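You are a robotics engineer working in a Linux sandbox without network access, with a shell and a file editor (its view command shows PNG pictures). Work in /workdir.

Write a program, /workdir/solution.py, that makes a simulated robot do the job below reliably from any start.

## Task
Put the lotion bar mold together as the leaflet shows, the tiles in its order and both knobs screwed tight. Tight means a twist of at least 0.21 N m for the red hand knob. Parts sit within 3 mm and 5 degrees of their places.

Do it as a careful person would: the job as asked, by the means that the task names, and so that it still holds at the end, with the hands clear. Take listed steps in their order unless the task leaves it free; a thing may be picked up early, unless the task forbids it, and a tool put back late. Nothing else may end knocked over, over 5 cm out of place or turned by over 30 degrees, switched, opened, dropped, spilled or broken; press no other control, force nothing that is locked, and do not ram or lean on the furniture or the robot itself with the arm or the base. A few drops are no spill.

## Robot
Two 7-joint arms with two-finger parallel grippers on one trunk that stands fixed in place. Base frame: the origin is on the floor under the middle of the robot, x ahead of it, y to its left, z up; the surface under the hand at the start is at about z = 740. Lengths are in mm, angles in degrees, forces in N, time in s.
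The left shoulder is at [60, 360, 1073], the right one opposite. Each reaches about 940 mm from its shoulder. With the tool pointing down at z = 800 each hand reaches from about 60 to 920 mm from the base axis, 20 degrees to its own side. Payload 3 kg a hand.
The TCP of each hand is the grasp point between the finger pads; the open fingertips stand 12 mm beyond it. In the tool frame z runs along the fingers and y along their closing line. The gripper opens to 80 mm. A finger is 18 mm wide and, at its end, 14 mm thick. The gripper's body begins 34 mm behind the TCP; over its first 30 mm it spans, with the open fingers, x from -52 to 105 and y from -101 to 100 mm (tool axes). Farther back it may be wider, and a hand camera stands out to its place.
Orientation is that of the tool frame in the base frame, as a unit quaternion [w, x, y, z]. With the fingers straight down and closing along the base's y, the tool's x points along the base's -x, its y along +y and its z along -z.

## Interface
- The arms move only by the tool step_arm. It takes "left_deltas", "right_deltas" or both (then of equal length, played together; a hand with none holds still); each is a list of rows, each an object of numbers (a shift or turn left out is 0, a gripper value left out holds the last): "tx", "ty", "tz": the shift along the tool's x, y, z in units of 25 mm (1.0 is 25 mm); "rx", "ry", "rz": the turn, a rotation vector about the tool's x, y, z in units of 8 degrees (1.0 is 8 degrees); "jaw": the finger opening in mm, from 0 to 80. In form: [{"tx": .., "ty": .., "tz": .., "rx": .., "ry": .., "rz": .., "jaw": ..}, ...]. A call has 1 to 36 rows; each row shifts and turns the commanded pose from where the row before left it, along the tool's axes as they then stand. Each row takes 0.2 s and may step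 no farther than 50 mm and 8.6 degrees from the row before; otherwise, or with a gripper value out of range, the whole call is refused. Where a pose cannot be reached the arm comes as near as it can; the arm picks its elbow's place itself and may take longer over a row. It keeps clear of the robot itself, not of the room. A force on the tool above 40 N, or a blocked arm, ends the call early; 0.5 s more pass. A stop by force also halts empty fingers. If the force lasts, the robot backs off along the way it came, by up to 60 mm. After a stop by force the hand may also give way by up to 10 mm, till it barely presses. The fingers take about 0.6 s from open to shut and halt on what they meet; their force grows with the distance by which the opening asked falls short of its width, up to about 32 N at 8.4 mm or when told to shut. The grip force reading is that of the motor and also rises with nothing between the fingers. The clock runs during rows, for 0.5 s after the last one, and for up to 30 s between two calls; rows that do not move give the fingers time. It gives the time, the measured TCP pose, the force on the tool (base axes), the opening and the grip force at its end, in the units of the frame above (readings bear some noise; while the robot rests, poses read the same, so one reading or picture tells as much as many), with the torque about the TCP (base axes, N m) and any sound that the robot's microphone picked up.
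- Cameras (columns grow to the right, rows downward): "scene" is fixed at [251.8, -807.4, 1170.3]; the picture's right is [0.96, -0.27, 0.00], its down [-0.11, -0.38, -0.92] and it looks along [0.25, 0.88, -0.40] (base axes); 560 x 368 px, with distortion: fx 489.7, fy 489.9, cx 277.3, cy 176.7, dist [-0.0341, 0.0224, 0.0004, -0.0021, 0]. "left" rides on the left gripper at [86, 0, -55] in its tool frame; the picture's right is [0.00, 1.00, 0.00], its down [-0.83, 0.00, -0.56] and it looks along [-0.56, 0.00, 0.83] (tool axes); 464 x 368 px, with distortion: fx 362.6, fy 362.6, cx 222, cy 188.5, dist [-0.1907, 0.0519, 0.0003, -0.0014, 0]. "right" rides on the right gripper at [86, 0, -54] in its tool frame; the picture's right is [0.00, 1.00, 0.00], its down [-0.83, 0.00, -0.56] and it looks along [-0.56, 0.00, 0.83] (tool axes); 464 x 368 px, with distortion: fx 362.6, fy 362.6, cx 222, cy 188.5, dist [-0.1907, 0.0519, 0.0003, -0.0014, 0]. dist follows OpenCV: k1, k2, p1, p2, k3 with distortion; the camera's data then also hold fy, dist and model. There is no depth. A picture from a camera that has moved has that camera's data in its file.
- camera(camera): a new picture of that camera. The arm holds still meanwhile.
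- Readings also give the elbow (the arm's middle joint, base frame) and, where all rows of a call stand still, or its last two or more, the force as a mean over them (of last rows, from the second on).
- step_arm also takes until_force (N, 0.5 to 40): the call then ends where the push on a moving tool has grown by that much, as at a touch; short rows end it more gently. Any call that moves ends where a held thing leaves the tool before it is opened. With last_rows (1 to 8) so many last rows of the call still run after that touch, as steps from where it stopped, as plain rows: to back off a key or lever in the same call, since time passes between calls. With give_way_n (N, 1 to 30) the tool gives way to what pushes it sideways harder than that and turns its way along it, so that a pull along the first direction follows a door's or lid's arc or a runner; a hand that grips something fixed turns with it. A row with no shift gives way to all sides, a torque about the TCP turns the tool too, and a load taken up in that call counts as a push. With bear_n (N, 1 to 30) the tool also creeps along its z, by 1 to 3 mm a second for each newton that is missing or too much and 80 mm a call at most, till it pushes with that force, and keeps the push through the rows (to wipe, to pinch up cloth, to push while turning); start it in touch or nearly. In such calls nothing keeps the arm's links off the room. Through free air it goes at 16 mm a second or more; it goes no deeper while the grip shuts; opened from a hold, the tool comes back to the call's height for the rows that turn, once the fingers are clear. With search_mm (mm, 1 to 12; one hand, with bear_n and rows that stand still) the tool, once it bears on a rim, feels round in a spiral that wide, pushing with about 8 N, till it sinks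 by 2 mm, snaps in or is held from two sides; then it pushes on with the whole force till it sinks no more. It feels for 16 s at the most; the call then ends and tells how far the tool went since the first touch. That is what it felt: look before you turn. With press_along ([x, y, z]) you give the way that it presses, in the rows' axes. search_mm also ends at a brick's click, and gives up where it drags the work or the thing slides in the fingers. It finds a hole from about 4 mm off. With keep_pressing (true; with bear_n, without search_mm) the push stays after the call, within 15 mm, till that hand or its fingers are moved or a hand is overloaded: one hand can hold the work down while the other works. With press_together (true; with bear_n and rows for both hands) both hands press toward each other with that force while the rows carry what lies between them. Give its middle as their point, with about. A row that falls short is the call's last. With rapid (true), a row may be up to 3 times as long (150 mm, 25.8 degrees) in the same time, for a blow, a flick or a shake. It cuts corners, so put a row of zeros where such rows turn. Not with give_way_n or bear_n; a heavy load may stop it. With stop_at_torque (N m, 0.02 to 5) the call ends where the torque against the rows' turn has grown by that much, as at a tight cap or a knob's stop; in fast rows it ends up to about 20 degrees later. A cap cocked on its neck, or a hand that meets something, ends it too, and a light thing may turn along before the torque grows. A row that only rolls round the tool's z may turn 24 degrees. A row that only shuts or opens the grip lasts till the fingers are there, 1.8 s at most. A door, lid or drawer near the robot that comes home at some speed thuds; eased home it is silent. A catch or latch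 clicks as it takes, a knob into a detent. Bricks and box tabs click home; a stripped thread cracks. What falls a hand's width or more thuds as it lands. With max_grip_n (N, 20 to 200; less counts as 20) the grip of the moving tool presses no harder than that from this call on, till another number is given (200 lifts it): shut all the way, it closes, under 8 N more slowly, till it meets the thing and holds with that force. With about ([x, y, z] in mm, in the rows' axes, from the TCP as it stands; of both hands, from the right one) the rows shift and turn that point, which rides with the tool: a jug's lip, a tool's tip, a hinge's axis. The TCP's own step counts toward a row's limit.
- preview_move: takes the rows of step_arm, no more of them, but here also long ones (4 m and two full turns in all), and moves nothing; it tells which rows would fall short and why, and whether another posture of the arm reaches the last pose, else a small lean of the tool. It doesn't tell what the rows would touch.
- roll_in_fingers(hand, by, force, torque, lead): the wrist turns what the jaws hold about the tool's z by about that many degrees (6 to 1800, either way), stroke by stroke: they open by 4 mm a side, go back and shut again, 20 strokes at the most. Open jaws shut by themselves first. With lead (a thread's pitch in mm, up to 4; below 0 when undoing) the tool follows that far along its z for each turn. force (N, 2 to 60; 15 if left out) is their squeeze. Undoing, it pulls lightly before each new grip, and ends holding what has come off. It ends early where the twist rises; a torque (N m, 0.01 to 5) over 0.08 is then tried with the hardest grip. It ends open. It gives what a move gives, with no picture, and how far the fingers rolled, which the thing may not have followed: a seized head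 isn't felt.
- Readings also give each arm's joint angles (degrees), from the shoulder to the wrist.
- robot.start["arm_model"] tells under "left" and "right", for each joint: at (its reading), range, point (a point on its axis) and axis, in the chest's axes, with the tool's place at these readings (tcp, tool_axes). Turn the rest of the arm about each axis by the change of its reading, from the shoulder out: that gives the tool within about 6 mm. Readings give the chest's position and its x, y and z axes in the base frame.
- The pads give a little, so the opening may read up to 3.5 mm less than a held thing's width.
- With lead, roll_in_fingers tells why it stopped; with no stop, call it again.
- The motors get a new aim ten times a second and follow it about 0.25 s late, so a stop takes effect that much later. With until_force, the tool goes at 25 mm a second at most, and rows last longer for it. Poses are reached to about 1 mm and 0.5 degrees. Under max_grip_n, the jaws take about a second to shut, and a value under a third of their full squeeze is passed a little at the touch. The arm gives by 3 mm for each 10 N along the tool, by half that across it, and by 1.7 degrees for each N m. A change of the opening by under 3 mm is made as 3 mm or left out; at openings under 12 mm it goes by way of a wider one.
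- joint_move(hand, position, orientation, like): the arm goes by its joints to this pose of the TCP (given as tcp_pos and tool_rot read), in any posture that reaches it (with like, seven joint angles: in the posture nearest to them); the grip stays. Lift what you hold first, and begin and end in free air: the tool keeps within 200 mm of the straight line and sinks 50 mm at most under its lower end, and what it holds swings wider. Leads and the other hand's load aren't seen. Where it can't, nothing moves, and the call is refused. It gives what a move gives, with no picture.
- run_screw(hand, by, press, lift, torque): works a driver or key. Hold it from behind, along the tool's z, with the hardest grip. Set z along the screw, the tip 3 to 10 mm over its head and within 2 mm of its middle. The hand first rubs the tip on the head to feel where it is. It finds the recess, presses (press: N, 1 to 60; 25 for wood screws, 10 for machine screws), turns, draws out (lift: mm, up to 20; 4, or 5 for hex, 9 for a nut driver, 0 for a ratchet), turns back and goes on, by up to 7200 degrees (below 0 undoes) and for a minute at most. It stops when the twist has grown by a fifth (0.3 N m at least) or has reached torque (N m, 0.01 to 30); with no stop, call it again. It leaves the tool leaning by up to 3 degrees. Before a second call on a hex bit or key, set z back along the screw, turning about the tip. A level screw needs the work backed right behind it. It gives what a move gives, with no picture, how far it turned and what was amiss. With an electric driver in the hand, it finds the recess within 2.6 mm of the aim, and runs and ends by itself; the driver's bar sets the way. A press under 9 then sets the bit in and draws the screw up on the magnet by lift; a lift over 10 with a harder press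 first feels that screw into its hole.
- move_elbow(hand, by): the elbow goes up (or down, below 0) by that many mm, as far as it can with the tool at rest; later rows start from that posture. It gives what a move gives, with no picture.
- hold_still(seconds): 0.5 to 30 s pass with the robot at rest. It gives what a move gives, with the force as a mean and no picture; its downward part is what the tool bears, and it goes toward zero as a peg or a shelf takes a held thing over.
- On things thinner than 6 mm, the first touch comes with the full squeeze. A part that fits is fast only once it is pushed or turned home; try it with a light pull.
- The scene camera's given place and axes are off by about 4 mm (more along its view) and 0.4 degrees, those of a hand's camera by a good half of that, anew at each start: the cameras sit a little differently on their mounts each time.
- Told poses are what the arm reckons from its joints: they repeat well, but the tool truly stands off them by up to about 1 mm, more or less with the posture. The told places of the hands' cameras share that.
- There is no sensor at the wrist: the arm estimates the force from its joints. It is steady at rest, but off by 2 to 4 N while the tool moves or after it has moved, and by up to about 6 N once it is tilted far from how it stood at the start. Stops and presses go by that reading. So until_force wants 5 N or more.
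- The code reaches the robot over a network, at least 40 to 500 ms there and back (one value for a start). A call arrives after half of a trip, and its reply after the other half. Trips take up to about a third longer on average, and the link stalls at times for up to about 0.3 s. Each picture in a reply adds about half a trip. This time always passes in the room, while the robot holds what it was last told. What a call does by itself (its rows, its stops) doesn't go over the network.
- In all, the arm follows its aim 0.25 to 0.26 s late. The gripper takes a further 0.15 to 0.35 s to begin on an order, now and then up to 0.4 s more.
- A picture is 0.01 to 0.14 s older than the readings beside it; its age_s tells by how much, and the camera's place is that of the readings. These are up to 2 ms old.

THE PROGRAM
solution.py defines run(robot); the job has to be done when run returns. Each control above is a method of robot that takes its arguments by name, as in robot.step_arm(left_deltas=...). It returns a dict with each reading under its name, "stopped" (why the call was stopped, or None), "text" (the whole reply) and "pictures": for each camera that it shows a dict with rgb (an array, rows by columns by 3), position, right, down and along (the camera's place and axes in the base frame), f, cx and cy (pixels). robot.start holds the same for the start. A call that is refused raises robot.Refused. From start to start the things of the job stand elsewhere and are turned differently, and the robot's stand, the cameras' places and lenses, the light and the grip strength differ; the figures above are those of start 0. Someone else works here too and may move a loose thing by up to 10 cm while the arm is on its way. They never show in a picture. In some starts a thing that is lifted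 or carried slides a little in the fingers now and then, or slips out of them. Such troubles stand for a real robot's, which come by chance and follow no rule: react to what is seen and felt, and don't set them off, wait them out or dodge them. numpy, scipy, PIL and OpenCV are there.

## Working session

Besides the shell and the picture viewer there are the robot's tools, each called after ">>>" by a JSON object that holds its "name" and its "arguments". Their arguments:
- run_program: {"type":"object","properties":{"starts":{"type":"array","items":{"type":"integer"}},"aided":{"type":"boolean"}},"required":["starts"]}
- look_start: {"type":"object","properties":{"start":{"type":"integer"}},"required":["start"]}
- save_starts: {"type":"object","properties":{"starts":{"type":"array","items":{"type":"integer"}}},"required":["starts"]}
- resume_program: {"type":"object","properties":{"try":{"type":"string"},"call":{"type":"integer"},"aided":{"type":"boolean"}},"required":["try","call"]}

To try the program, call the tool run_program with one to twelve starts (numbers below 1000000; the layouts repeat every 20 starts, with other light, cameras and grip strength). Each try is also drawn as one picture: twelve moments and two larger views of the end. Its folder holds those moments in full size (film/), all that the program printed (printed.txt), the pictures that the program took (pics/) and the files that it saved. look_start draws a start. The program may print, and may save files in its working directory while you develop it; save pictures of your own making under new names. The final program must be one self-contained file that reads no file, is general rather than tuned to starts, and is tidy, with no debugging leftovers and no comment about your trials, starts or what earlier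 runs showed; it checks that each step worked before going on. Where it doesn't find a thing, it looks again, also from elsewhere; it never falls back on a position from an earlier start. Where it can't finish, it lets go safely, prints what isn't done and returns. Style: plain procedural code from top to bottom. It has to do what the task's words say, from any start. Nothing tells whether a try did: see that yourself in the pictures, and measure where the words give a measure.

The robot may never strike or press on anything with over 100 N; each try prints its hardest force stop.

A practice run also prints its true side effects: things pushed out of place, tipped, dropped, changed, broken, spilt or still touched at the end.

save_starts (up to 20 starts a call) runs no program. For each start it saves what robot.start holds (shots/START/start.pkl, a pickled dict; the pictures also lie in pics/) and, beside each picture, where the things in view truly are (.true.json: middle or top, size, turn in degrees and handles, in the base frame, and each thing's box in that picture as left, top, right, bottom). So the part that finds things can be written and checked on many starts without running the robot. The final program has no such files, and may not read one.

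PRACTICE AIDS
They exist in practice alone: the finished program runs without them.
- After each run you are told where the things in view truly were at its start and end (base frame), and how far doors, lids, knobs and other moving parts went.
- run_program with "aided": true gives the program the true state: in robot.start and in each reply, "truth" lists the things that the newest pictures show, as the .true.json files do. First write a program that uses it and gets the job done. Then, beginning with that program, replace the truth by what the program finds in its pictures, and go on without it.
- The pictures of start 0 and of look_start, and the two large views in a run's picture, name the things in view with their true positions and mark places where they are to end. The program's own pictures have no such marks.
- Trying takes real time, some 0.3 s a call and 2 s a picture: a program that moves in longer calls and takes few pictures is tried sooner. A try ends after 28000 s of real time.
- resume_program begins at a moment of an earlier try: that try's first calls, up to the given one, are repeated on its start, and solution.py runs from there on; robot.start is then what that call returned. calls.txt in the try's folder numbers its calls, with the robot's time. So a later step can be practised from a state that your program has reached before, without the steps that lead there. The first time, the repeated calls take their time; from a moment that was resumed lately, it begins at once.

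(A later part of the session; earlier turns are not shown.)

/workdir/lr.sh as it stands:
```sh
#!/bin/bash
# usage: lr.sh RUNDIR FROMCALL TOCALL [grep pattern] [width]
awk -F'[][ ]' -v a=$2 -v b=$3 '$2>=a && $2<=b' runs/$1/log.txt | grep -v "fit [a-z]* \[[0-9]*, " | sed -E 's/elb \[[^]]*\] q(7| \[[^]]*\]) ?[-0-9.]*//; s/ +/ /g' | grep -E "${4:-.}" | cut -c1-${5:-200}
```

```bash
cd /workdir && cat src/i_job.py; cat dev_log.py; cat ed.py
```

```text
# ---------------------------------------------------------------- the job

ENTRY = {"tile": 5, "wall": 6, "end": 38, "divider": 38, "frame": 21, "knob": 13}
KNOB_SEATS = [shift(u, 0, MOLD_TOP + FRAME_THICK) for u in (STUD_AT, -STUD_AT)]
THREAD = 1.25


def let_go(arm, width):
    """Opens the fingers a little and draws them up off the part."""
    move(arm, jaw=min(max(width + RELEASE_GAP, arm["opening"]), OPEN), rest=4)
    arm["load"] = None
    move(arm, shift(z=35) @ arm["aim"], pace=12)


def holding(arm, width):
    return width - min(4, width / 2) < arm["opening"] < width + 5


def pick(job, plan):
    """Grips and lifts the part. Tells how it went: "held", "again" or "lost"."""
    arm, part, grip, width = plan["arm"], plan["part"], plan["grip"], plan["width"]
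    planned = part["pose"]
    if not travel(job, arm, shift(z=70) @ planned @ grip, jaw=OPEN):
        part["trouble"][arm["hand"]] += 10
        return "again"
    views = [look(arm)]
    if not remeasure(job, views, part, 5):
        return "lost"
    if length(difference(part["pose"], planned)) > 8:
        return "again"
    closing = (part["pose"] @ grip)[:3, 1]
    above = shift(*(22 * ((0, 0, 1) - closing[2] * closing)))
    move(arm, above @ part["pose"] @ grip, jaw=min(width + PICK_GAP, OPEN), rest=3)
    if not remeasure(job, views + [look(arm)], part, 1.5):
        return "lost"
    move(arm, part["pose"] @ grip, pace=5, until_force=10)
    if length(difference(arm["pose"], part["pose"] @ grip)[:3]) > 3:
        part["trouble"][arm["hand"]] += 2
        move(arm, above @ arm["aim"], pace=10)
        return "lost"
    miss = inverse(part["pose"] @ grip) @ arm["pose"]
    arm["load"], arm["held"] = part, inverse(grip @ shift(miss[0, 3], 0, miss[2, 3]) @ turn(y=rotation_vector(miss)[1]))
    move(arm, jaw=0, rest=4)
    if not holding(arm, width):
        let_go(arm, max(width, arm["opening"]))
        return "lost"
    move(arm, shift(z=25) @ arm["aim"], pace=8)
    return "held"


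def set_down(job, arm, tilt, width):
    """Sets the load down on a free spot of the board."""
    part = arm["load"]
    goal = free_spot(job, arm, tilt)
    travel(job, arm, shift(z=20) @ goal)
    if holding(arm, width) and measure_load(job, arm, look(arm)):
        goal = shift(z=BOARD_TOP - 1 - bottom(part["kind"], goal @ arm["held"])) @ goal
        move(arm, goal, pace=4, until_force=7)
    part["pose"], part["inspected"] = arm["pose"] @ arm["held"], False
    let_go(arm, width + 6)


def line_up(job, arm, seat, width):
    """Brings the load over its seat. Gives the tool's pose with the load seated, or None."""
    mold, entry = job["base"]["pose"], ENTRY[arm["load"]["kind"]]
    if arm["stopped"] is None:
        travel(job, arm, shift(z=entry + 12) @ mold @ seat @ inverse(arm["held"]))
    for _ in range(3):
        view = look(arm)
        if not (holding(arm, width) and measure_load(job, arm, view)):
            return None
        mold = mold_in_view(job, view)
        if mold is None:
            return None
        goal = mold @ seat @ inverse(arm["held"])
        error = difference(goal, view["tool"])
        if length(error[:2]) < 2.5 and length(error[3:]) < 2:
            break
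        move(arm, shift(z=entry + 9) @ goal, pace=6)
    return goal


def push_home(arm, goal, entry):
    """Lowers the load into its seat. Gives how far short it stays."""
    move(arm, shift(z=entry + 3) @ goal, pace=5)
    move(arm, shift(z=-2) @ goal, pace=3, until_force=8, rest=0)
    return arm["pose"][2, 3] - goal[2, 3]


def misfit(job, arm, part, seat):
    """Looks at a part that should be in its seat. Gives its pose in the seat's frame, or None."""
    view = look(arm)
    part["pose"] = job["base"]["pose"] @ seat
    mold = mold_in_view(job, view, part)
    if mold is None:
        return None
    guesses = [shift(z=3) @ turn(z=a) for a in (-20, 0, 20)] if part["kind"] == "knob" else [np.eye(4)]
    pose, share = max((fit([view], SHAPES[part["kind"]], mold @ seat @ guess, obstacles(job["things"], part), search,
                           freedom=(2, 2, 3, 2, 2, 8 if part["kind"] == "knob" else 2))
                       for guess in guesses for search in (None, (4, 4, 8, 0, 0, 0))), key=lambda result: result[1])
    part["pose"] = pose
    return inverse(mold @ seat) @ pose if share > 0.45 else None


def sits(job, arm, part, seat):
    """Looks whether the part is in its seat; a knob need only be on its stud."""
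    off = misfit(job, arm, part, seat)
    if off is None or lean(off) > 3.5:
        return False
    if part["kind"] == "knob":
        there, place = length(off[:2, 3]) < 3 and off[2, 3] < 9, flat_pose(0, 0, off[2, 3], heading(off))
    else:
        there, place = length(off[:3, 3]) < 2.2 and abs(heading(off)) < 3.5, shift(*off[:2, 3])
    if there:
        part["seat"] = seat @ place
    return there


def insert(job, plan):
    """Puts the load into its seat. Tells whether it sits there."""
    arm, part, seat, width = plan["arm"], plan["part"], plan["seat"], plan["width"]
    entry = ENTRY[part["kind"]]
    for _ in range(3):
        goal = line_up(job, arm, seat, width)
        if goal is None:
            part["pose"] = arm["pose"] @ arm["held"]
            if holding(arm, width):
                raise RuntimeError("held, not seen")
            arm["load"] = None
            return False
        if push_home(arm, goal, entry) < (10 if part["kind"] == "knob" else max(2.0, entry - 15)):
            break
        move(arm, shift(z=entry + 12) @ goal, pace=6)
    let_go(arm, width)
    return sits(job, arm, part, seat)


def choose(job, parts, seat):
    """The best plan for any of the parts: straight to the seat, else by way of a free spot."""
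    best = None
    for part in parts:
        best = seat_plan(job, part, seat, best["cost"] if best else 25) or best
    if parts[0]["kind"] in MIDDLE and (best is None or best["cost"] > 9):
        plans = filter(None, [best] + [regrip_plan(job, part) for part in parts])
        best = min(plans, key=lambda plan: plan["cost"] + 6 * (plan["seat"] is None), default=None)
    return best


def search_for(job, part):
    """Looks for a part near where it was last, and failing that all over the table."""
    part["pose"] = shift(z=BOARD_TOP - bottom(part["kind"], part["pose"])) @ part["pose"]
    if part["kind"] not in MIDDLE:
        look_around(job, part["pose"][:3, 3], 280)
    if part["kind"] not in MIDDLE or not inspect(job, part):
        find_loose(job, overview(job))


def mount(job, kind, colour, seat):
    """Gets a part of this kind into the seat. Tells whether it did."""
    for _ in range(8):
        parts = loose(job, kind, colour)
        if not parts or not all(part["inspected"] or inspect(job, part) for part in parts):
            if job["rounds"] > 3:
                break
            find_loose(job, overview(job))
            continue
        plan = choose(job, parts, seat)
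        if plan is None:
            break
        outcome = pick(job, plan)
        if outcome == "held" and plan["seat"] is None:
            set_down(job, plan["arm"], plan["tilt"], plan["width"])
        elif outcome == "held" and insert(job, plan):
            return True
        elif outcome != "again":
            search_for(job, plan["part"])
    return False


def turn_knob(job, knob):
    """Screws a knob on by some turns with the hardest grip. Tells whether it is down and turns no further."""
    seat = min(KNOB_SEATS, key=lambda one: length(one[:3, 3] - knob["seat"][:3, 3]))
    tools = [tool_pose(*apply(knob["pose"], (0, 0, 16)), yaw) for yaw in range(0, 360, 15)]
    arm, tool = min(itertools.product(job["arms"], tools), key=lambda pair: effort(pair[0]["hand"], pair[1]))
    travel(job, arm, shift(z=35) @ tool, jaw=48)
    if not sits(job, arm, knob, seat):
        return False
    before = inverse(seat) @ knob["seat"]
    tool[:3, 3] = apply(knob["pose"], (0, 0, 16))
    move(arm, tool, pace=6, until_force=10)
    angle = 210.0 + 60 * int(np.clip((before[2, 3] - 1.5) * 6 / THREAD, 0, 11))
    reply = arm["robot"].roll_in_fingers(hand=arm["hand"], by=angle, lead=THREAD, force=60, torque=0.6)
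    take_reading(arm, reply)
    arm["aim"] = arm["pose"]
    let_go(arm, 32)
    if not sits(job, arm, knob, seat):
        return False
    after = inverse(seat) @ knob["seat"]
    followed = abs(wrapped(heading(before) - heading(after), 60))
    slid = abs(wrapped(reply["fingers rolled"], 60)) > 20 and followed < 10
    return after[2, 3] < 2 and (slid or "twist" in (reply["stopped"] or ""))


def tighten(job):
    """Screws the knobs down by turns, since one alone would lever the frame up. Tells whether both are tight."""
    knobs = [thing for thing in seated(job) if thing["kind"] == "knob"]
    return any(all([turn_knob(job, knob) for knob in knobs]) for _ in range(10))


def steps(order):
    """The leaflet's steps: a name, the part's kind and colour, and its seat on the base."""
    return ([(f"{colour} tile", "tile", colour, flat_pose(PITCH * (i - 2), 0, BASE_TOP, 90)) for i, colour in enumerate(order)]
            + [("wall", "wall", "pale", shift(0, v, WALL_FOOT)) for v in (WALL_AT, -WALL_AT)]
            + [("end", "end", "teal", flat_pose(u, 0, BASE_TOP, 90)) for u in (END_AT, -END_AT)]
            + [("divider", "divider", "pale", flat_pose(PITCH * u, 0, BASE_TOP, 90)) for u in (1.5, 0.5, -0.5, -1.5)]
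            + [("clamp frame", "frame", "dark", shift(z=MOLD_TOP))] + [("knob", "knob", "red", seat) for seat in KNOB_SEATS])


def prepare(robot):
    job = {"arms": [new_arm(robot, hand) for hand in SIDE], "things": [], "rounds": 0}
    views = overview(job)
    find_scene(job, views)
    measure_mold(job)
    find_loose(job, views)
    return job


def run(robot):
    job = prepare(robot)
    try:
        for name, kind, colour, seat in steps(job["order"])[len(seated(job)) - 1:]:
            if not mount(job, kind, colour, seat):
                raise RuntimeError("gave up")
        name = "tightening"
        if not tighten(job):
            raise RuntimeError("gave up")
    except RuntimeError as error:
        print("Not done:", name, error)
        arm = min(job["arms"], key=lambda arm: arm["pose"][2, 3])
        move(arm, raised(arm["aim"], 950)); look(arm); arm["load"] = None
        travel(job, arm, tool_pose(560, 100, 1080, 0, 20)); look(arm)
    for arm in job["arms"]:
        park(job, arm)
# ---- development hooks
import pickle as _pk, time as _time, base64 as _b64, zlib as _zl
np.set_printoptions(suppress=True, linewidth=220, precision=2)
_LOG = open("log.txt", "w")
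_N = {"view": 0, "call": 0, "t": 0}
def log(*a):
    print(f"[{_N['call']} {_N['t']:.0f}s]", *a, file=_LOG, flush=True)
class _Spy:
    def __init__(self, robot): self._r = robot; self.start = robot.start; self.Refused = robot.Refused
    def __getattr__(self, name):
        f = getattr(self._r, name)
        def g(**k):
            _N["call"] += 1
            r = f(**k)
            _N["t"] = r.get("time_s", _N["t"]); _N["last"] = r
            if name == "camera":
                _N["pic"] = r["pictures"]
                if "truth" in r: _N["truth"] = r["truth"]
            else:
                rest = " / ".join(l for l in r["text"].splitlines() if not l.startswith(("left_", "right_", "chest", "time_s", "stopped", "left joints", "right joints")))
                st = (r["stopped"] or "")
                if name != "step_arm" or rest or (st and "by as much as was asked" not in st):
                    log("  REPLY", name, {a: b for a, b in k.items() if "deltas" not in a}, st[:300], "|", rest)
            return r
        return g
def _short(x):
    if isinstance(x, np.ndarray) and x.shape == (4, 4): return f"<{x[:3,3].round(1)} h{heading(x):.1f} l{lean(x):.1f}>"
    if isinstance(x, dict) and "hand" in x and "aim" in x: return x["hand"]
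    if isinstance(x, dict) and "kind" in x: return f"{x['colour']} {x['kind']} {_short(x['pose'])}"
    if isinstance(x, dict) and "grip" in x: return f"PLAN {_short(x['part'])} {x['arm']['hand']} cost {x['cost']:.1f} grip {_short(x['grip'])} w{x['width']} tilt {x.get('tilt')} seat {_short(x['seat'])}"
    if isinstance(x, dict): return ""
    if isinstance(x, (list, tuple)): return "[" + " ".join(_short(y) for y in x[:6] if not isinstance(y, tuple)) + "]"
    if isinstance(x, float): return f"{x:.2f}"
    return str(x)
def _wrap(name, args=True):
    f = globals()[name]
    def g(*a, **k):
        t = _time.process_time(); r = f(*a, **k)
        log(name.upper(), *([_short(x) for x in a] if args else []), "->", _short(r), f"({_time.process_time() - t:.1f}s)")
        return r
    globals()[name] = g
for _n in ("choose", "pick", "insert", "sits", "push_home", "measure_mold", "inspect", "free_spot", "line_up", "misfit", "turn_knob", "search_for", "set_down"):
    if _n in globals(): _wrap(_n, _n not in ("choose", "pick", "insert"))
_move, _look, _new_arm = move, look, new_arm
def new_arm(robot, hand): return _new_arm(_Spy(robot), hand)
def move(arm, *path, **k):
    goal = path[-1] if path else arm["aim"]
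    ok = _move(arm, *path, **k)
    log(" move", arm["hand"][0], goal[:3, 3].round(1), "miss", difference(arm["pose"], goal), "F", arm["force"], "w", arm["opening"], "elb", np.round(_N["last"][arm["hand"] + "_elbow"]), "q7", _N["last"][arm["hand"] + "_joint angles"][6], k, "" if ok else "NOT")
    return ok
def look(arm):
    v = _look(arm)
    v["n"] = _N["view"]; _N["view"] += 1
    _pk.dump({"picture": _N["pic"][arm["hand"]], "opening": arm["opening"], "mount": arm["mount"], "hand": arm["hand"], "truth": _N.get("truth"), "gain": arm.get("gain")}, open(f"v{v['n']:03d}.pkl", "wb"))
    log(" look", v["n"])
    return v
_fit = fit
def _kind(form): return next((a for a, b in SHAPES.items() if b is form), "mold")
def fit(views, form, guess, others, search, freedom, pivot=np.eye(4)):
    k = dict(search=search, freedom=freedom, pivot=pivot)
    r = _fit(views, form, guess, others, **k)
    if all("n" in v for v in views):
        l = inverse(guess) @ r[0]
        log("   fit", _kind(form), [v["n"] for v in views], np.r_[l[:3, 3], rotation_vector(l)], round(r[1], 2))
        _pk.dump(([v["n"] for v in views], _kind(form), guess, r, [(_kind(f), p) for f, p in others], k), _FITLOG); _FITLOG.flush()
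    return r
_FITLOG = open("fits.pkl", "wb")
_find_loose = find_loose
def find_loose(job, views):
    r = _find_loose(job, views)
    log("FOUND", "; ".join(f"{t['colour']} {t['kind']} {t['pose'][:3,3].round().astype(int)}" for t in job["things"] if t["colour"] and t["seat"] is None))
    return r
_mount = mount
def mount(job, kind, colour, *a):
    state = dict(job, arms=[{k: v for k, v in arm.items() if k != "robot"} for arm in job["arms"]])
    _pk.dump((_N["call"], state), open(f"state{_N['call']:04d}.pkl", "wb"))
    log("MOUNT", kind, colour)
    return _mount(job, kind, colour, *a)
_tighten = tighten
def tighten(job):
    state = dict(job, arms=[{k: v for k, v in arm.items() if k != "robot"} for arm in job["arms"]])
    _pk.dump((_N["call"], state), open(f"state{_N['call']:04d}.pkl", "wb"))
    log("MOUNT tighten")
    return _tighten(job)
_prepare = prepare
def prepare(robot):
    if "_STATE" not in globals(): return _prepare(robot)
    _N["call"], job = _pk.loads(_zl.decompress(_b64.b64decode(_STATE)))
    for arm in job["arms"]: arm["robot"] = _Spy(robot); arm.setdefault("wrist", 0.0)
    return job
def sub(f,a,b,n=1):
    f=F(f); s=open(f).read(); assert s.count(a)>=1,(f,a); open(f,'w').write(s.replace(a,b) if n==0 else s.replace(a,b,n))
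def cut(f,start,end,new):
    f=F(f); s=open(f).read(); i=s.index(start); j=s.index(end,i) if end else len(s); open(f,'w').write(s[:i]+new+s[j:])
def F(f):
    import glob
    return glob.glob(f'/workdir/src/{f}_*.py')[0] if len(f)==1 else f
```

```bash
cd /workdir && ./lr.sh 020_start42 296 326 . 260; ls runs/020_start42 | head -30
```

```text
[296 590s] move l [561.4 109. 837.3] miss [-0.1 0.6 0.2 0. 0. 0. ] F [-3.3 -3.3 0.3] w 10.1 {'pace': 12} 
[297 590s] look 101
[297 590s] fit mold [101] [ 0.14 -0.27 -0.65 0.01 -0.03 -0.07] 0.45
[297 590s] fit mold [101] [-0.04 -0.16 -1.98 -0.04 -0.05 0.11] 0.59
[297 590s] fit divider [101] [ 0.38 0.26 -0.35 -0.21 0.14 -0.14] 0.96
[297 590s] fit divider [101] [ 0.38 0.29 -0.34 -0.19 0.14 -0.14] 0.97
[297 590s] MISFIT left pale divider <[561.6 109.1 769.5] h-179.8 l0.1> <[-20. 0. 20.] h-90.0 l0.0> -> <[ 0.4 0.3 -0.3] h-0.1 l0.2> (0.7s)
[297 590s] SITS left pale divider <[561.6 109.1 769.5] h-179.8 l0.1> <[-20. 0. 20.] h-90.0 l0.0> -> True (0.7s)
[297 590s] INSERT -> True (3.1s)
[297 590s] MOUNT divider pale
[297 590s] CHOOSE -> PLAN pale divider <[ 630. -156. 751.9] h90.1 l0.0> right cost 1.6 grip <[-0. 0. 28.8] h180.0 l180.0> w4 tilt None seat <[-60. 0. 20.] h-90.0 l0.0> (0.1s)
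[298 594s] move l [ 400. 380. 1060.] miss [ 0.94 -0.23 0.4 0. 0.23 -0.11] F [-0.7 -2.5 1. ] w 10.1 {'rest': 0} 
[299 597s] move r [ 630. -156. 850.6] miss [ 0. -0.9 -0.61 -0. -0. -0.05] F [-0.7 0.3 -1.4] w 79.9 {'jaw': 80.0} 
[300 597s] look 102
[300 597s] fit divider [102] [ 1.15 0.64 -0.03 0.02 -0. -0.02] 0.87
[301 600s] move r [ 629.4 -154.9 802.6] miss [-0.76 -1.15 0.12 -0.08 0.39 -0.11] F [ 1.5 0.6 -0.9] w 14.8 {'jaw': 15.0, 'rest': 3} 
[302 600s] look 103
[303 602s] move r [ 629.5 -154.8 780.6] miss [ 0.36 -0.13 -0.18 0.07 -0.1 0.06] F [ 1.2 0.2 -1.2] w 14.8 {'pace': 5, 'until_force': 10} 
[304 604s] move r [ 629.6 -154.8 780.5] miss [ 0.18 -0.07 -0.09 0.04 -0.05 0.03] F [ 1.3 0.4 -1.2] w 4.0 {'jaw': 0, 'rest': 4} 
[305 606s] move r [ 629.7 -154.9 805.5] miss [-0.71 -0.03 0.26 0.02 -0.02 -0.15] F [ 0.8 0.2 -0.9] w 4.0 {'pace': 8} 
[305 606s] PICK -> held (0.3s)
[306 610s] move r [561.9 149.4 850.4] miss [-0.27 -0.68 -0.41 -0.2 0.02 -0.34] F [ 0.9 0.8 -0.2] w 4.0 {} 
[307 610s] look 104
[307 610s] fit divider [104] [-0.02 -0.08 -0.04 -0. -0.05 0.01] 0.92
[307 610s] fit divider [104] [ 0.57 -0.08 0.61 -0. -1.64 0.01] 0.98
[307 610s] fit mold [104] [-0.35 0.22 0.01 -0.01 0.01 0.02] 0.65
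[307 610s] fit mold [104] [-0.57 0.03 -0.39 0. 0.03 0.02] 0.71
[307 610s] LINE_UP right <[-60. 0. 20.] h-90.0 l0.0> 4 -> <[561.8 149.8 800.1] h0.3 l179.9> (0.9s)
[308 613s] move r [561.8 149.8 841.1] miss [-0.42 -0.16 -0.19 -0.35 0.06 0.11] F [ 1.1 0.9 -0.6] w 4.0 {'pace': 5} 
[309 617s] move r [561.8 149.8 798.1] miss [ 0.28 0.04 2.41 0.23 0.06 -0. ] F [-0.1 0. 0.6] w 4.0 {'pace': 3, 'until_force': 8, 'rest': 0} NOT
[309 617s] PUSH_HOME right <[561.8 149.8 800.1] h0.3 l179.9> 38 -> 0.41 (0.0s)
[310 619s] move r [562.1 149.9 800.5] miss [0.1 0. 0. 0. 0. 0. ] F [0.2 0. 0. ] w 10.1 {'jaw': 10.0, 'rest': 4} 
[311 620s] move r [562.2 149.9 835.5] miss [-0.75 0.2 -0.3 0. 0. 0. ] F [ 1.6 0.5 -0.8] w 10.1 {'pace': 12} 
[312 620s] look 105
[312 620s] fit mold [105] [ 0.16 0.29 -0.21 0.03 0.01 -0.16] 0.61
[312 620s] fit mold [105] [ 0.28 0.38 -0.22 -0.04 0.01 -0.28] 0.71
[312 620s] fit divider [105] [-0.2 -0.66 -0.37 0.01 -0.07 0.33] 0.91
[312 620s] fit divider [105] [-0.21 -0.68 -0.36 0.03 -0.06 0.33] 0.93
[312 620s] MISFIT right pale divider <[562.6 150.3 771.3] h-179.6 l0.1> <[-60. 0. 20.] h-90.0 l0.0> -> <[-0.2 -0.7 -0.4] h0.3 l0.1> (0.7s)
[312 620s] SITS right pale divider <[562.6 150.3 771.3] h-179.6 l0.1> <[-60. 0. 20.] h-90.0 l0.0> -> True (0.7s)
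[312 620s] INSERT -> True (1.6s)
[312 620s] MOUNT frame dark
[312 620s] CHOOSE -> PLAN dark frame <[674.6 89. 763.2] h90.3 l0.0> right cost 5.4 grip <[-36. 33. 13.7] h180.0 l180.0> w12 tilt None seat <[ 0. 0. 58.] h180.0 l0.0> (0.2s)
[313 625s] move r [641.8 52.8 846.9] miss [-0.16 0.18 0.2 -0.02 -0.03 0.04] F [ 1.1 -0.1 -0.3] w 79.9 {'jaw': 80.0} 
[314 625s] look 106
[314 625s] fit frame [106] [ 0.5 -1.84 0.2 -0. -0. -0.23] 0.9
[315 627s] REPLY step_arm {} stopped in row 3 (right hand): the force on the tool passed its limit at 40 N (the readings are from after the stop); the commanded pose is now the measured one | stops so far: 1, the hardest at 40 N
[315 627s] move r [643.5 53.4 799.1] miss [-0.36 -0.65 21.81 -0.02 -0.03 0.43] F [ 0.5 -0.4 -0.2] w 44.3 {'jaw': 23.0, 'rest': 3} NOT
[316 627s] look 107
[317 630s] REPLY step_arm {'until_force': 10} stopped in row 6 (right hand): the force on the tool changed by as much as was asked; the commanded pose now lies on the row's line, as far along as the tool got | stops so far: 1, the hardest at 40 N
[317 630s] move r [643.4 53.4 777.2] miss [ 0.73 -0.59 26.34 -0.03 0.13 0.6 ] F [0.9 1.1 2. ] w 63.0 {'pace': 5, 'until_force': 10} NOT
[318 631s] REPLY step_arm {} | stops so far: 1, the hardest at 40 N
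[318 631s] move r [644.1 52.8 825.5] miss [-0.41 0.4 -0.5 -0. -0. -0.57] F [ 0.4 -0.2 -0.9] w 63.4 {'pace': 10} 
[318 631s] PICK -> lost (0.3s)
[319 636s] REPLY step_arm {} | stops so far: 1, the hardest at 40 N
[319 636s] move r [ 400. -380. 1060.] miss [-2.29 1.29 -0.98 0.34 0. -0.11] F [ 1.3 0.5 -0.6] w 63.4 {'rest': 0} 
[320 640s] REPLY step_arm {} | stops so far: 1, the hardest at 40 N
[320 640s] move l [727.2 140.3 926.9] miss [ 0.33 0.2 -2.4 -0.03 0.36 -0.08] F [-2.3 -1.9 1. ] w 79.9 {'jaw': 80.0} 
[321 640s] look 108
[322 644s] REPLY step_arm {} | stops so far: 1, the hardest at 40 N
[322 644s] move l [640.4 151.7 926.9] miss [ 0.25 0.07 -0.9 0.1 -0.06 0.25] F [ 0.7 -1.5 2. ] w 79.9 {'jaw': 80.0} 
[323 644s] look 109
[324 648s] REPLY step_arm {} | stops so far: 1, the hardest at 40 N
[324 648s] move l [ 569.7 400.4 1110. ] miss [ 0.55 -0.05 0.4 -0.2 -0.07 -0.2 ] F [-1.7 -3.1 1. ] w 79.9 {'jaw': 80.0} 
[325 648s] look 110
[326 651s] REPLY step_arm {} | stops so far: 1, the hardest at 40 N
[326 651s] move l [ 569.7 140.4 1110. ] miss [ 0.85 -0.85 -0.4 0.13 -0.02 -0.29] F [-1.3 -1.5 -0.2] w 79.9 {'jaw': 80.0} 
calls.txt
film
film.png
fits.pkl
log.txt
pics
printed.txt
solution.py
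state0022.pkl
state0041.pkl
state0061.pkl
state0095.pkl
state0113.pkl
state0131.pkl
state0175.pkl
state0189.pkl
state0234.pkl
state0248.pkl
state0263.pkl
state0278.pkl
state0297.pkl
state0312.pkl
v000.pkl
v001.pkl
v002.pkl
v003.pkl
v004.pkl
v005.pkl
v006.pkl
v007.pkl
```

```bash
cd /workdir && cat ev.py show.py ov.py dv.py; python ev.py runs/020_start42 -a
```

```text
"""ev.py RUNDIR...: one line per mount, only those with something unusual (-a: all)"""
import sys,re
every='-a' in sys.argv
for run in [a for a in sys.argv[1:] if a[0]!='-']:
    print('==',run, open(run+'/printed.txt').read().strip()[-200:])
    cur=['start']; odd=False; press=''; out=[]
    def flush():
        if odd or every:
            s=' '.join(cur); print('  ',s if len(s)<700 else s[:700]+'...')
    for l in open(run+'/log.txt'):
        m=re.match(r'\[(\d+) (\d+)s\]\s+(.*)',l); 
        if not m: continue
        c,t,r=m.groups(); r=re.sub(' +',' ',r)
        if r.startswith('MOUNT'): flush(); cur=[f'[{c}]',r[6:]+':']; odd=False; picks=0
        elif r.startswith('CHOOSE'):
            m=re.search(r'(left|right) cost (\S+) grip <.*? l(\S+)> w(\S+) tilt (\S+)',r)
            cur.append(f"plan({m[1][0]} c{m[2]} t{180-float(m[3]):.0f} w{m[4]}{'' if m[5]=='None' else ' REGRIP'})" if m else 'NOPLAN'); odd|=not m or m[5]!='None'
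        elif r.startswith('look'): view=r.split()[1]
        elif r.startswith('PICK') and 'held' not in r: cur.append(f"PICK-{r.split()[2]}@{c}v{view}"); odd=True
        elif r.startswith('PUSH_HOME'): x=float(r.split('-> ')[1].split()[0]); cur.append(f'push{x:.0f}'); odd|=x>2 and 'knob' not in cur[1]
        elif r.startswith('LINE_UP') and 'None' in r.split('->')[1]: cur.append(f'LOST@{c}v{view}'); odd=True
        elif r.startswith('SITS') and 'False' in r: cur.append(f'NOTSIT@{c}v{view}'); odd=True
        elif r.startswith(('INSPECT','MEASURE_MOLD')) and 'False' in r: cur.append(f'{r.split()[0]}-no@{c}v{view}'); odd=True
        elif r.startswith('FOUND'): cur.append(f'survey@{c}v{view}({r.count(";")+1})'); odd|=cur[0]!='start' or r.count(';')!=15
        elif r.startswith('TURN_KNOB'): cur.append('T' if 'True' in r else 't'); odd=True
        elif r.startswith('EVENT'): cur.append(r[6:]+f'@{c}v{view}'); odd=True
        elif r.startswith('REPLY'):
            m=re.search(r'hardest press.*?(\d+ N) / stops so far: (\d+)',r)
            if m and m[0]!=press: press=m[0]; cur.append(f'PRESS({m[1]},{m[2]})@{c}'); odd=True
            r=re.sub(r'hardest press.*?so far: \d+ N / stops so far: \d+','',r); r=re.sub(r'^REPLY \w+ \{.*?\}','',r); r=re.sub(r'fingers rolled.*','',r).strip(' |/')
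            if r and 'by as much' not in r and 'stops so far' not in r[:14]:
                r=re.sub(r'hand out of reach.*?\(row \d+: (.*?)( \(1 is|;).*',r'REACH \1',r)[:70]
                if not cur[-1].startswith('{'+r): cur.append('{'+r+'}@'+c)
                odd=True
    flush()
from dv import *
run=sys.argv[1]; cols=int(sys.argv[2]); sc=float(sys.argv[3]); ims=[]
for a in sys.argv[4:]:
    r=run
    if ':' in a: r,a=a.split(':'); r=glob.glob(f'runs/*_start{r}')[-1] if not r.startswith('runs') else r
    im=draw(vv(r,int(a)),[],sc); cv2.putText(im,f'{r[-8:]} {a}',(150,18),0,0.55,(0,255,255),2); ims.append(im)
sheet(ims,'tmp/a.png',cols)
"""ov.py cols scale start:view ... : views with the last fits drawn"""
from dv import *
cols=int(sys.argv[1]); sc=float(sys.argv[2]); ims=[]
for a in sys.argv[3:]:
    r,n=a.split(':'); n=int(n); r=sorted(glob.glob(f'runs/*_start{r}'))[-1] if '_' not in r else 'runs/'+r
    best={}
    for ns,k,g,(p,s),o,kw in fits(r):
        if n==ns[-1] and (k not in best or s>best[k][1]): best[k]=(p,s,kw.get('form'),[(SHAPES[a],b) for a,b in o if a!='mold'])
    v=vv(r,n); im=draw(v,[],sc,rot=False)
    for k,(p,s,form,o) in best.items():
        form=SHAPES.get(k,form)
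        if form is None: continue
        pr=edge_probes(v,form,p,o,3)
        if not len(pr['points']): continue
        off,w=nearest_edges(pr,1.5)
        for q,o_,ww in zip(pr['pixels'],off,w):
            q=(q+0.5)*sc-0.5
            cv2.circle(im,(int(q[0]*16),int(q[1]*16)),12,((0,255,0) if k!='mold' else (255,255,0)) if abs(o_)<1 and ww>0.3 else ((0,0,255) if k!='mold' else (255,0,255)),-1,cv2.LINE_AA,4)
    im=cv2.rotate(im,cv2.ROTATE_180); cv2.putText(im,a+' '+' '.join(f'{k}{b[1]:.2f}' for k,b in best.items()),(100,18),0,0.55,(0,255,255),2); ims.append(im)
sheet(ims,'tmp/a.png',cols)
import glob,pickle,json,sys,time
for f in sorted(glob.glob('/workdir/src/[a-z]_*.py')): exec(compile(open(f).read(),f,'exec'))
np.set_printoptions(suppress=True,linewidth=200,precision=2)
def lv(run,n,mount=None):
    r=pickle.load(open(f'{run}/{n}.pkl','rb')); h,p=list(r['pictures'].items())[0]
    return make_view(p,r['read'][h+'_width'] if 'read' in r else 80,MOUNT if mount is None else mount)
def draw(view,items,scale=2,others=(),rot=True):
    im=cv2.resize(view['rgb'].astype(np.uint8)[:,:,::-1],None,fx=scale,fy=scale,interpolation=cv2.INTER_CUBIC)
    for i,(form,pose) in enumerate(items):
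        pr=edge_probes(view,form,pose,[o for j,o in enumerate(items) if j!=i]+list(others),3)
        if not len(pr['points']): continue
        off,w=nearest_edges(pr,1.5)
        for p,o,ww in zip(pr['pixels'],off,w):
            q=(p+0.5)*scale-0.5
            cv2.circle(im,(int(q[0]*16),int(q[1]*16)),14,(0,255,0) if abs(o)<0.8 and ww>0.2 else (0,0,255),-1,cv2.LINE_AA,4)
    return cv2.rotate(im,cv2.ROTATE_180) if rot else im
def sheet(ims,out,cols):
    ims=list(ims)
    while len(ims)%cols: ims.append(ims[0]*0)
    cv2.imwrite(out,np.vstack([np.hstack(ims[i:i+cols]) for i in range(0,len(ims),cols)]))
def vv(run,n,mount=None):
    r=pickle.load(open(f'{run}/v{n:03d}.pkl','rb'))
    v=make_view(r['picture'],r['opening'],r['mount'] if mount is None else mount,1.0 if r.get('gain') is None else r['gain']); v['hand']=r['hand']; v['truth']=r.get('truth'); v['n']=n
    return v
def survey_views(run):
    out=[]
    for ns in ((0,1,2,3),(4,5,6,7)):
        raw=[vv(run,n) for n in ns]; m=camera_mount(raw); g=white_balance(raw)
        for n in ns:
            r=pickle.load(open(f'{run}/v{n:03d}.pkl','rb')); v=make_view(r['picture'],r['opening'],m,g); v['gain']=g; out.append(v)
    return out
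def truth(s):
    T={}
    for f in glob.glob(f'/workdir/shots/{s%20}/pics/*.true.json'):
        d=json.load(open(f))
        for t in (d if isinstance(d,list) else d['things']):
            if t['centre'] not in [u['centre'] for u in T.get(t['name'],[])]: T.setdefault(t['name'],[]).append(t)
    return T
def srun(s): return f'/workdir/runs/{"008" if s<30 else "009"}_start{s}'
def fits(run):
    f=open(run+'/fits.pkl','rb'); out=[]
    while True:
        try: out.append(pickle.load(f))
        except EOFError: return out
def form_of(k): return SHAPES[k]
def state(run,call): return pickle.load(open(f'{run}/state{call:04d}.pkl','rb'))[1]
== runs/020_start42 Not done: clamp frame gave up
   start survey@22v9(16)
   [22] tile yellow: plan(l c8.7 t22 w34) push0
   [41] tile purple: plan(l c1.6 t0 w54) push-0
   [61] tile green: plan(l c2.0 t0 w34 REGRIP) plan(l c2.5 t0 w54) push0
   [95] tile pink: plan(l c1.8 t0 w54) push0
   [113] tile orange: plan(l c2.8 t8 w54) push-0
   [131] wall pale: plan(l c-0.3 t0 w8) {stopped in row 5 (left hand): the held thing left the tool; the comman}@138 LOST@139v48 survey@160v58(11) plan(l c-0.3 t0 w8) push1
   [175] wall pale: plan(l c-0.3 t0 w8) push-1
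   [189] end teal: plan(r c4.2 t0 w8) {stopped in row 5 (right hand): the held thing left the tool; the comma}@197 LOST@198v69 survey@220v79(9) plan(r c4.2 t0 w8) push-0
   [234] end teal: plan(r c5.1 t0 w8) push0
   [248] divider pale: plan(l c1.1 t0 w4) push21
   [263] divider pale: plan(r c1.2 t0 w4) push1
   [278] divider pale: plan(l c1.3 t0 w4) push1
   [297] divider pale: plan(r c1.6 t0 w4) push0
   [312] frame dark: plan(r c5.4 t0 w12) {stopped in row 3 (right hand): the force on the tool passed its limit }@315 PICK-lost@318v107 survey@340v117(3) plan(r c3.4 t0 w12) {stopped in row 3 (right hand): the force on the tool passed its limit }@343 PICK-lost@346v119 survey@368v129(3) plan(r c4.7 t0 w12) PICK-lost@374v131 survey@396v141(3) plan(r c3.2 t0 w12) {stopped in row 3 (right hand): the force on the tool passed its limit }@401 PICK-lost@402v143 survey@424v153(3) plan(r c4.4 t0 w12) {stopped in row 3 (right hand): the force on the tool passed its limit }@427 PICK-lost@430v155 survey@452v165(3) plan(l c4.5 t0 w12) PICK-lost@459v167 survey@480v177(3) plan(r c3.0 t0 w12) PICK-lost@486v179 ...
```

```bash
cd /workdir && python show.py runs/020_start42 2 1.5 105 106 107 108
```

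```text
(no output)
```

View /workdir/tmp/a.png

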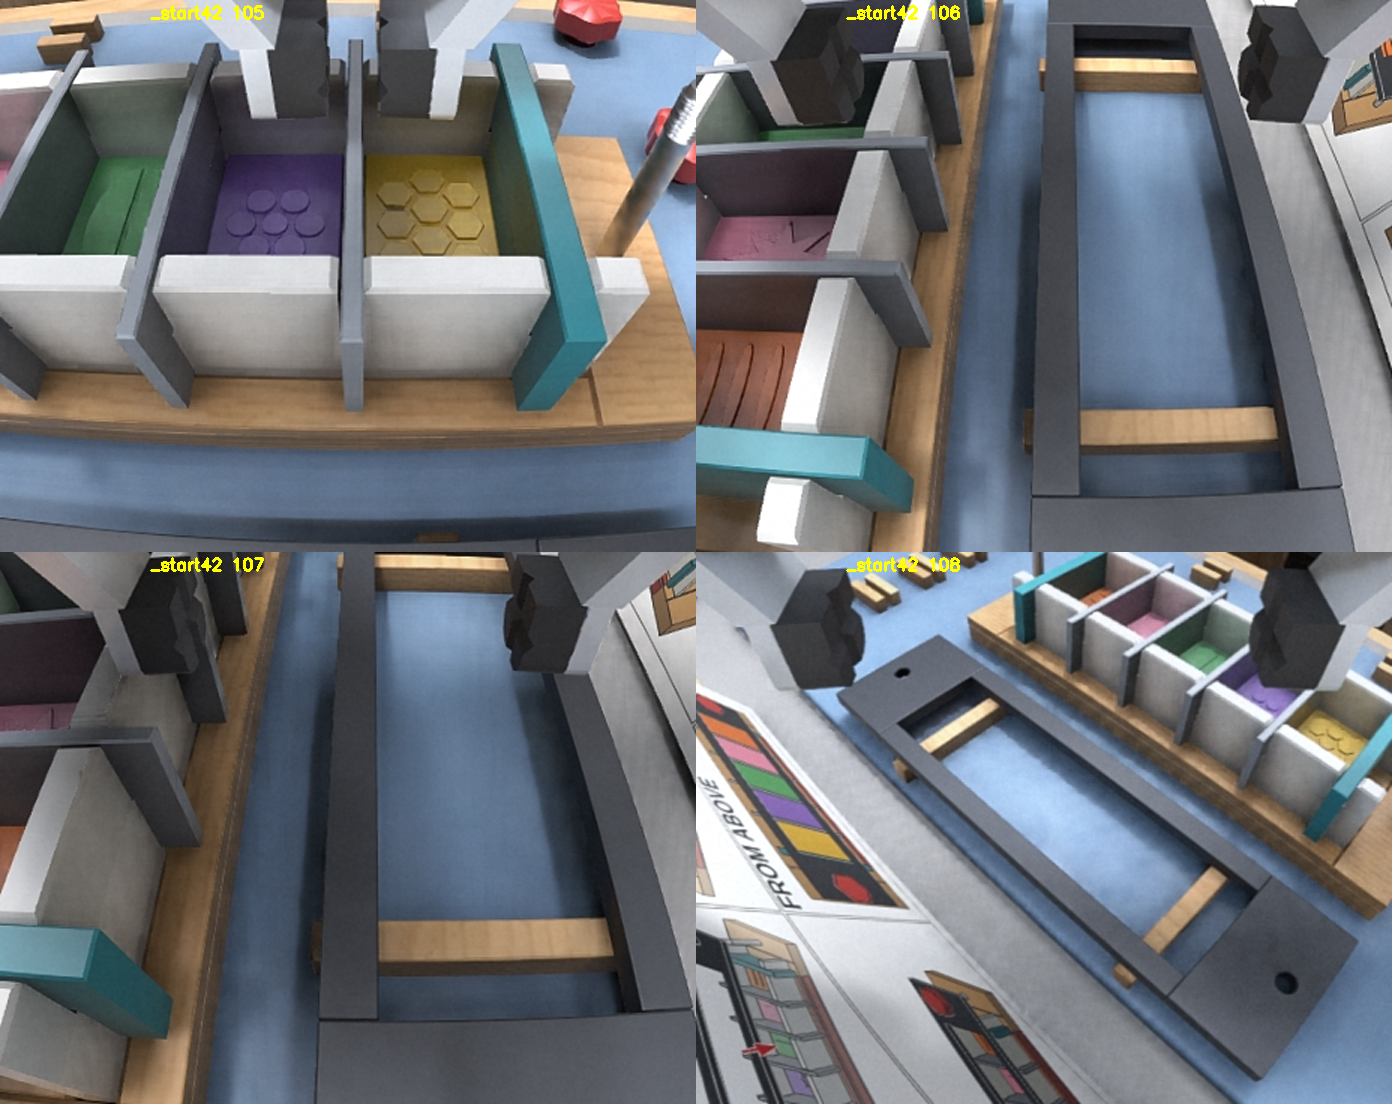

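```bash
cd /workdir
python ev.py runs/020_start43 -a | cut -c1-250; grep -n "MOUNT frame" runs/020_start43/log.txt
```

```text
== runs/020_start43 Not done: clamp frame gave up
   start survey@22v9(16)
   [22] tile yellow: plan(l c2.0 t0 w54) push-0
   [41] tile purple: plan(l c1.8 t0 w54) push-0
   [59] tile green: plan(l c1.9 t0 w34 REGRIP) plan(l c2.5 t0 w54) push2
   [93] tile pink: plan(l c2.2 t0 w54) push-0
   [111] tile orange: plan(l c2.8 t8 w54) push3 push3 push3
   [140] wall pale: plan(l c-0.4 t0 w8) push1
   [154] wall pale: plan(l c-0.4 t0 w8) push1
   [168] end teal: plan(r c4.2 t0 w8) push-0
   [183] end teal: plan(r c4.6 t0 w8) push-0
   [197] divider pale: plan(r c1.2 t0 w4) push0
   [211] divider pale: plan(r c1.2 t0 w4) push0
   [225] divider pale: plan(r c1.3 t0 w4) push-0
   [239] divider pale: plan(r c1.3 t0 w4) push0
   [253] frame dark: plan(r c5.8 t0 w12) push8 push6 NOTSIT@272v83 survey@294v93(2) survey@312v101(2) survey@330v109(2)
561:[253 450s] MOUNT frame dark
```

```bash
cd /workdir && ./lr.sh 020_start43 118 140 "move|fit|MISFIT|LINE" 200 | cut -c1-170 | head -50; ./lr.sh 020_start43 253 273 . 170
```

```text
[118 213s] move l [694.9 313.2 786.6] miss [-0.33 -0.17 0.39 0.1 -0.04 -0.18] F [-1.3 1.7 -1.4] w 64.7 {'jaw': 65.0, 'rest': 3} 
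[120 215s] move l [694.8 313.4 764.8] miss [ 0.41 0.01 -0.47 0.09 -0.04 -0.14] F [0. 2.4 0.5] w 64.7 {'pace': 5, 'until_force': 10} 
[121 217s] move l [695.1 313.4 764.6] miss [ 0.31 0.11 -0.24 -0.08 0.02 0.14] F [0. 2.8 0.3] w 53.8 {'jaw': 0, 'rest': 4} 
[122 219s] move l [695.2 313.5 789.5] miss [-0.45 0.55 -0.12 -0.04 0.01 0.07] F [-1. 2.7 -1.7] w 53.8 {'pace': 8} 
[123 223s] move l [611.1 -42.1 802.4] miss [ 0.39 -0.22 1.2 0.05 -0.03 0.11] F [-1.4 2.3 -1.1] w 53.8 {} 
[124 223s] fit tile [43] [ 0. 0.01 0.16 -0.01 0. -0. ] 0.95
[124 223s] fit tile [43] [ 0. 0.2 0.3 0.06 -0. -0. ] 0.98
[124 223s] fit mold [43] [-0.12 0.03 -0.35 0. 0.01 0.08] 0.63
[124 223s] fit mold [43] [-0.09 0.06 -0.41 0. 0.01 0.07] 0.62
[124 223s] LINE_UP left <[80. 0. 20.] h90.0 l0.0> 54 -> <[611.2 -42. 784.9] h90.0 l172.6> (0.4s)
[125 225s] move l [611.2 -42. 792.9] miss [ 0.15 -0.22 -0.17 0.03 -0.02 0.03] F [-1.4 2.9 -0.4] w 53.8 {'pace': 5} 
[126 227s] move l [611.2 -42. 782.9] miss [ 0.35 0.48 4.53 0.03 -0.02 0.03] F [-1.7 3.1 -0.8] w 53.8 {'pace': 3, 'until_force': 8, 'rest': 0} NOT
[127 228s] move l [611.2 -42. 801.9] miss [ 0.15 -0.42 -0.27 0.03 -0.02 0.03] F [ 0. 2.1 -2.5] w 53.8 {'pace': 6} 
[128 230s] move l [611.2 -42. 802.3] miss [-0.15 -0.43 -0.14 0.04 -0.03 0.03] F [-1.2 2.5 1. ] w 53.8 {} 
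[129 230s] fit tile [44] [ 0. 0.04 0.06 0. 0. -0. ] 0.96
[129 230s] fit tile [44] [ 0. 0.21 0.15 0.17 0. -0. ] 0.98
[129 230s] fit mold [44] [-0.01 0.24 -0.29 0. 0.01 0.05] 0.63
[129 230s] fit mold [44] [ 0.02 0.27 -0.36 0.01 0.01 0.07] 0.65
[129 230s] LINE_UP left <[80. 0. 20.] h90.0 l0.0> 54 -> <[611.6 -42.1 784.8] h90.1 l172.6> (0.4s)
[130 232s] move l [611.6 -42.1 792.8] miss [-0.12 -0.36 -0.11 0.03 -0.02 -0.04] F [-0.9 2.2 1.4] w 53.8 {'pace': 5} 
[131 233s] move l [611.6 -42.1 782.8] miss [ 0.18 0.34 4.69 0.03 -0.02 -0.04] F [-0.9 2.4 1.3] w 53.8 {'pace': 3, 'until_force': 8, 'rest': 0} NOT
[132 235s] move l [611.6 -42.1 801.8] miss [ 0.08 0.04 -0.71 0.03 -0.02 -0.04] F [-1.6 2. -1.6] w 53.8 {'pace': 6} 
[133 236s] move l [611.6 -42.1 802.2] miss [-0.42 -0.67 0.42 0.05 -0.02 0.04] F [-0.8 2.2 0. ] w 53.8 {} 
[134 236s] fit tile [45] [-0. 0.04 0.04 0.01 0. -0. ] 0.97
[134 236s] fit tile [45] [-0. 0.18 0.1 0.24 0. -0. ] 0.99
[134 236s] fit mold [45] [ 0.04 -0.07 -0.37 0. 0.02 0.02] 0.62
[134 236s] fit mold [45] [ 0.11 -0.16 -0.5 -0. 0.01 0.03] 0.65
[134 236s] LINE_UP left <[80. 0. 20.] h90.0 l0.0> 54 -> <[611.5 -42.2 784.7] h90.1 l172.6> (0.3s)
[135 238s] move l [611.5 -42.2 792.7] miss [-0.01 -0.33 -0.22 0.04 -0.03 -0.08] F [-0.1 1.3 1.1] w 53.8 {'pace': 5} 
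[136 240s] move l [611.5 -42.2 782.7] miss [ 0.29 0.37 4.78 0.12 0.06 -0.08] F [-1. 1.6 0.9] w 53.8 {'pace': 3, 'until_force': 8, 'rest': 0} NOT
[137 242s] move l [611.5 -42.2 801.7] miss [-0.41 -0.33 -0.12 -0.36 0.22 -0.09] F [-0.8 1.9 -1.3] w 53.8 {'pace': 6} 
[138 243s] move l [611.3 -42.4 801.6] miss [-0.2 -0.06 -0.06 -0.18 0.11 -0.05] F [-0.8 1.7 -1.1] w 59.7 {'jaw': 60.0, 'rest': 4} 
[139 245s] move l [611.2 -42.4 836.6] miss [-0.7 -0.03 -0.13 -0.09 0.05 -0.02] F [-0.1 0.8 -1.3] w 59.7 {'pace': 12} 
[140 245s] fit mold [46] [-0.22 -0.17 -0.46 0.01 0.01 -0.03] 0.67
[140 245s] fit mold [46] [-0.1 -0.32 -0.99 -0. 0.05 -0.13] 0.75
[140 245s] fit tile [46] [ 0.06 1.33 -0.08 0.1 0.07 0.03] 1.0
[140 245s] fit tile [46] [ 0.06 1.29 -0.19 0.09 0.1 0.12] 1.0
[140 245s] MISFIT left orange tile <[611.1 -39.5 770.3] h0.1 l0.3> <[80. 0. 20.] h90.0 l0.0> -> <[ 0.1 1.3 -0.1] h0.0 l0.1> (0.4s)
[253 450s] look 78
[253 450s] fit mold [78] [-0.17 -0. -0.26 0.01 -0.03 -0.03] 0.56
[253 450s] fit mold [78] [-0.11 -0.26 -0.03 -0.04 -0.02 0.26] 0.53
[253 450s] fit divider [78] [-0.07 0.27 -0.26 -0.33 0.47 -0.09] 0.92
[253 450s] fit divider [78] [-0.73 0.39 2.09 -0.22 0.06 -0.09] 0.91
[253 450s] MISFIT right pale divider <[611.9 100.5 771. ] h0.1 l0.4> <[-60. 0. 20.] h90.0 l0.0> -> <[-0.1 0.3 -0.3] h-0.1 l0.6> (0.6s)
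[253 450s] SITS right pale divider <[611.9 100.5 771. ] h0.1 l0.4> <[-60. 0. 20.] h90.0 l0.0> -> True (0.6s)
[253 450s] INSERT -> True (1.5s)
[253 450s] MOUNT frame dark
[253 450s] CHOOSE -> PLAN dark frame <[724.3 39.9 762.4] h90.3 l0.2> right cost 5.8 grip <[-36. 33. 13.7] h180.0 l180.0> w12 tilt None seat <[ 0. 0. 58.] h180.0 l0.0> (0.
[254 454s] move r [691.5 3.7 846.2] miss [-0.32 -0.75 -0.51 -0.07 0.06 0.1 ] F [ 0.8 -0.7 -0.9] w 79.9 {'jaw': 80.0} 
[255 454s] look 79
[255 454s] fit frame [79] [ 1.85 -0.85 0.55 -0.02 0.01 -0.17] 0.89
[256 457s] move r [692.3 5.7 798.7] miss [ 0.2 0.31 -0.25 0.26 -0.08 0.19] F [-0.3 0.6 -2. ] w 23.1 {'jaw': 23.0, 'rest': 3} 
[257 457s] look 80
[258 459s] move r [692.1 5.1 777.1] miss [-0.49 0.07 -0.13 -0.06 0.1 -0.25] F [ 0.1 -0.5 0.3] w 23.1 {'pace': 5, 'until_force': 10} 
[259 461s] move r [691.8 5.2 777. ] miss [-0.24 0.03 0.14 -0.03 0.05 -0.12] F [ 0.1 -0.5 0.3] w 11.2 {'jaw': 0, 'rest': 4} 
[260 462s] move r [691.7 5.2 802.1] miss [ 0.08 -0.58 -0.03 -0.01 0.03 -0.06] F [-0.5 0. -4.3] w 11.2 {'pace': 8} 
[260 462s] PICK -> held (0.3s)
[261 465s] move r [579.1 4.2 856. ] miss [ 0.32 -0.09 -0.43 0.08 0.13 -0. ] F [-0.1 0.2 -0.9] w 11.2 {} 
[262 465s] look 81
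[262 465s] fit frame [81] [ 0.01 -0.01 -0.04 0. -0.01 0.01] 0.41
[262 465s] fit frame [81] [ 0.71 -0.02 1.5 -0. -0.73 0.01] 0.6
[262 465s] fit mold [81] [ 0.01 -0.63 0.02 -0. 0.01 0.02] 0.7
[262 465s] fit mold [81] [-0.09 -0.67 -0.13 -0. 0. -0.16] 0.67
[262 465s] LINE_UP right <[ 0. 0. 58.] h180.0 l0.0> 12 -> <[578.4 3.6 822. ] h-89.8 l179.2> (0.5s)
[263 467s] move r [578.4 3.6 846. ] miss [-0.35 0.19 0.09 -0.01 -0.04 -0.01] F [ 1.2 -0.2 -1.2] w 11.2 {'pace': 5} 
[264 469s] move r [578.4 3.6 820. ] miss [-0.05 0.29 10.19 0.48 -0.36 -0.09] F [ 0. -0.4 0.6] w 11.2 {'pace': 3, 'until_force': 8, 'rest': 0} NOT
[264 469s] PUSH_HOME right <[578.4 3.6 822. ] h-89.8 l179.2> 21 -> 8.19 (0.0s)
[265 471s] move r [578.4 3.6 855. ] miss [ 0.35 -0.91 0.19 -0.49 0.29 -0.01] F [-0.4 0.3 -3.1] w 11.2 {'pace': 6} 
[266 473s] move r [578.4 3.6 855. ] miss [-0.04 -0.42 0.31 -0.56 0.21 -0.01] F [ 0.1 0.6 -0.8] w 11.2 {} 
[267 473s] look 82
[267 473s] fit frame [82] [ 0.06 -0.04 0.04 -0. -0.02 0.01] 0.67
[267 473s] fit frame [82] [ 0.39 -0.05 0.38 -0. -0.66 0.01] 0.67
[267 473s] fit mold [82] [ 0.16 -0.08 0.11 -0. 0.01 -0.03] 0.71
[267 473s] fit mold [82] [ 0.16 -0.1 0.1 -0. 0.02 -0.04] 0.71
[267 473s] LINE_UP right <[ 0. 0. 58.] h180.0 l0.0> 12 -> <[578.3 3.4 822. ] h-89.9 l179.2> (0.5s)
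[268 474s] move r [578.3 3.4 846. ] miss [ 0.62 0.68 -0.06 0. 0.12 -0.13] F [-0.4 -1.1 -0.2] w 11.2 {'pace': 5} 
[269 477s] move r [578.3 3.4 820. ] miss [ 0.22 0.88 7.84 -0.32 -0.2 0.03] F [-0.1 0.3 0. ] w 11.2 {'pace': 3, 'until_force': 8, 'rest': 0} NOT
[269 477s] PUSH_HOME right <[578.3 3.4 822. ] h-89.9 l179.2> 21 -> 5.84 (0.0s)
[270 479s] move r [578.5 4.3 827.9] miss [-0.1 -1. -0.1 0.24 0.41 -0. ] F [-2. 0.3 0.7] w 18.2 {'jaw': 18.0, 'rest': 4} 
[271 480s] move r [578.4 3.8 862.8] miss [-0.15 -0.4 -0.35 0.12 0.2 -0. ] F [ 0. -0.4 -3.3] w 18.2 {'pace': 12} 
[272 480s] look 83
[272 480s] fit mold [83] [-0.26 -0.08 0.04 -0.01 -0. -0.04] 0.79
[272 480s] fit mold [83] [-0.3 -0.09 -0.01 -0.01 -0. -0.04] 0.8
[272 480s] fit frame [83] [ 0. -0.26 0.25 0.24 0.06 -0.04] 0.42
[272 480s] fit frame [83] [ 1.14 -0.39 2.49 -0.11 0.02 0.06] 0.65
[272 480s] MISFIT right dark frame <[611.6 41.5 812. ] h90.2 l0.3> <[ 0. 0. 58.] h180.0 l0.0> -> <[ 1.1 -0.4 2.5] h0.1 l0.1> (0.6s)
[272 480s] SITS right dark frame <[611.6 41.5 812. ] h90.2 l0.3> <[ 0. 0. 58.] h180.0 l0.0> -> False (0.6s)
[272 480s] INSERT -> False (1.6s)
[273 483s] move r [605.4 18.6 939.7] miss [-0.96 -0. 0.59 0.06 -0.17 0.1 ] F [ 1.5 -1.3 -1.2] w 79.9 {'jaw': 80.0} 
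```

```bash
cd /workdir && python show.py runs/020_start43 3 1.2 81 82 83 84 85 87
```

```text
(no output)
```

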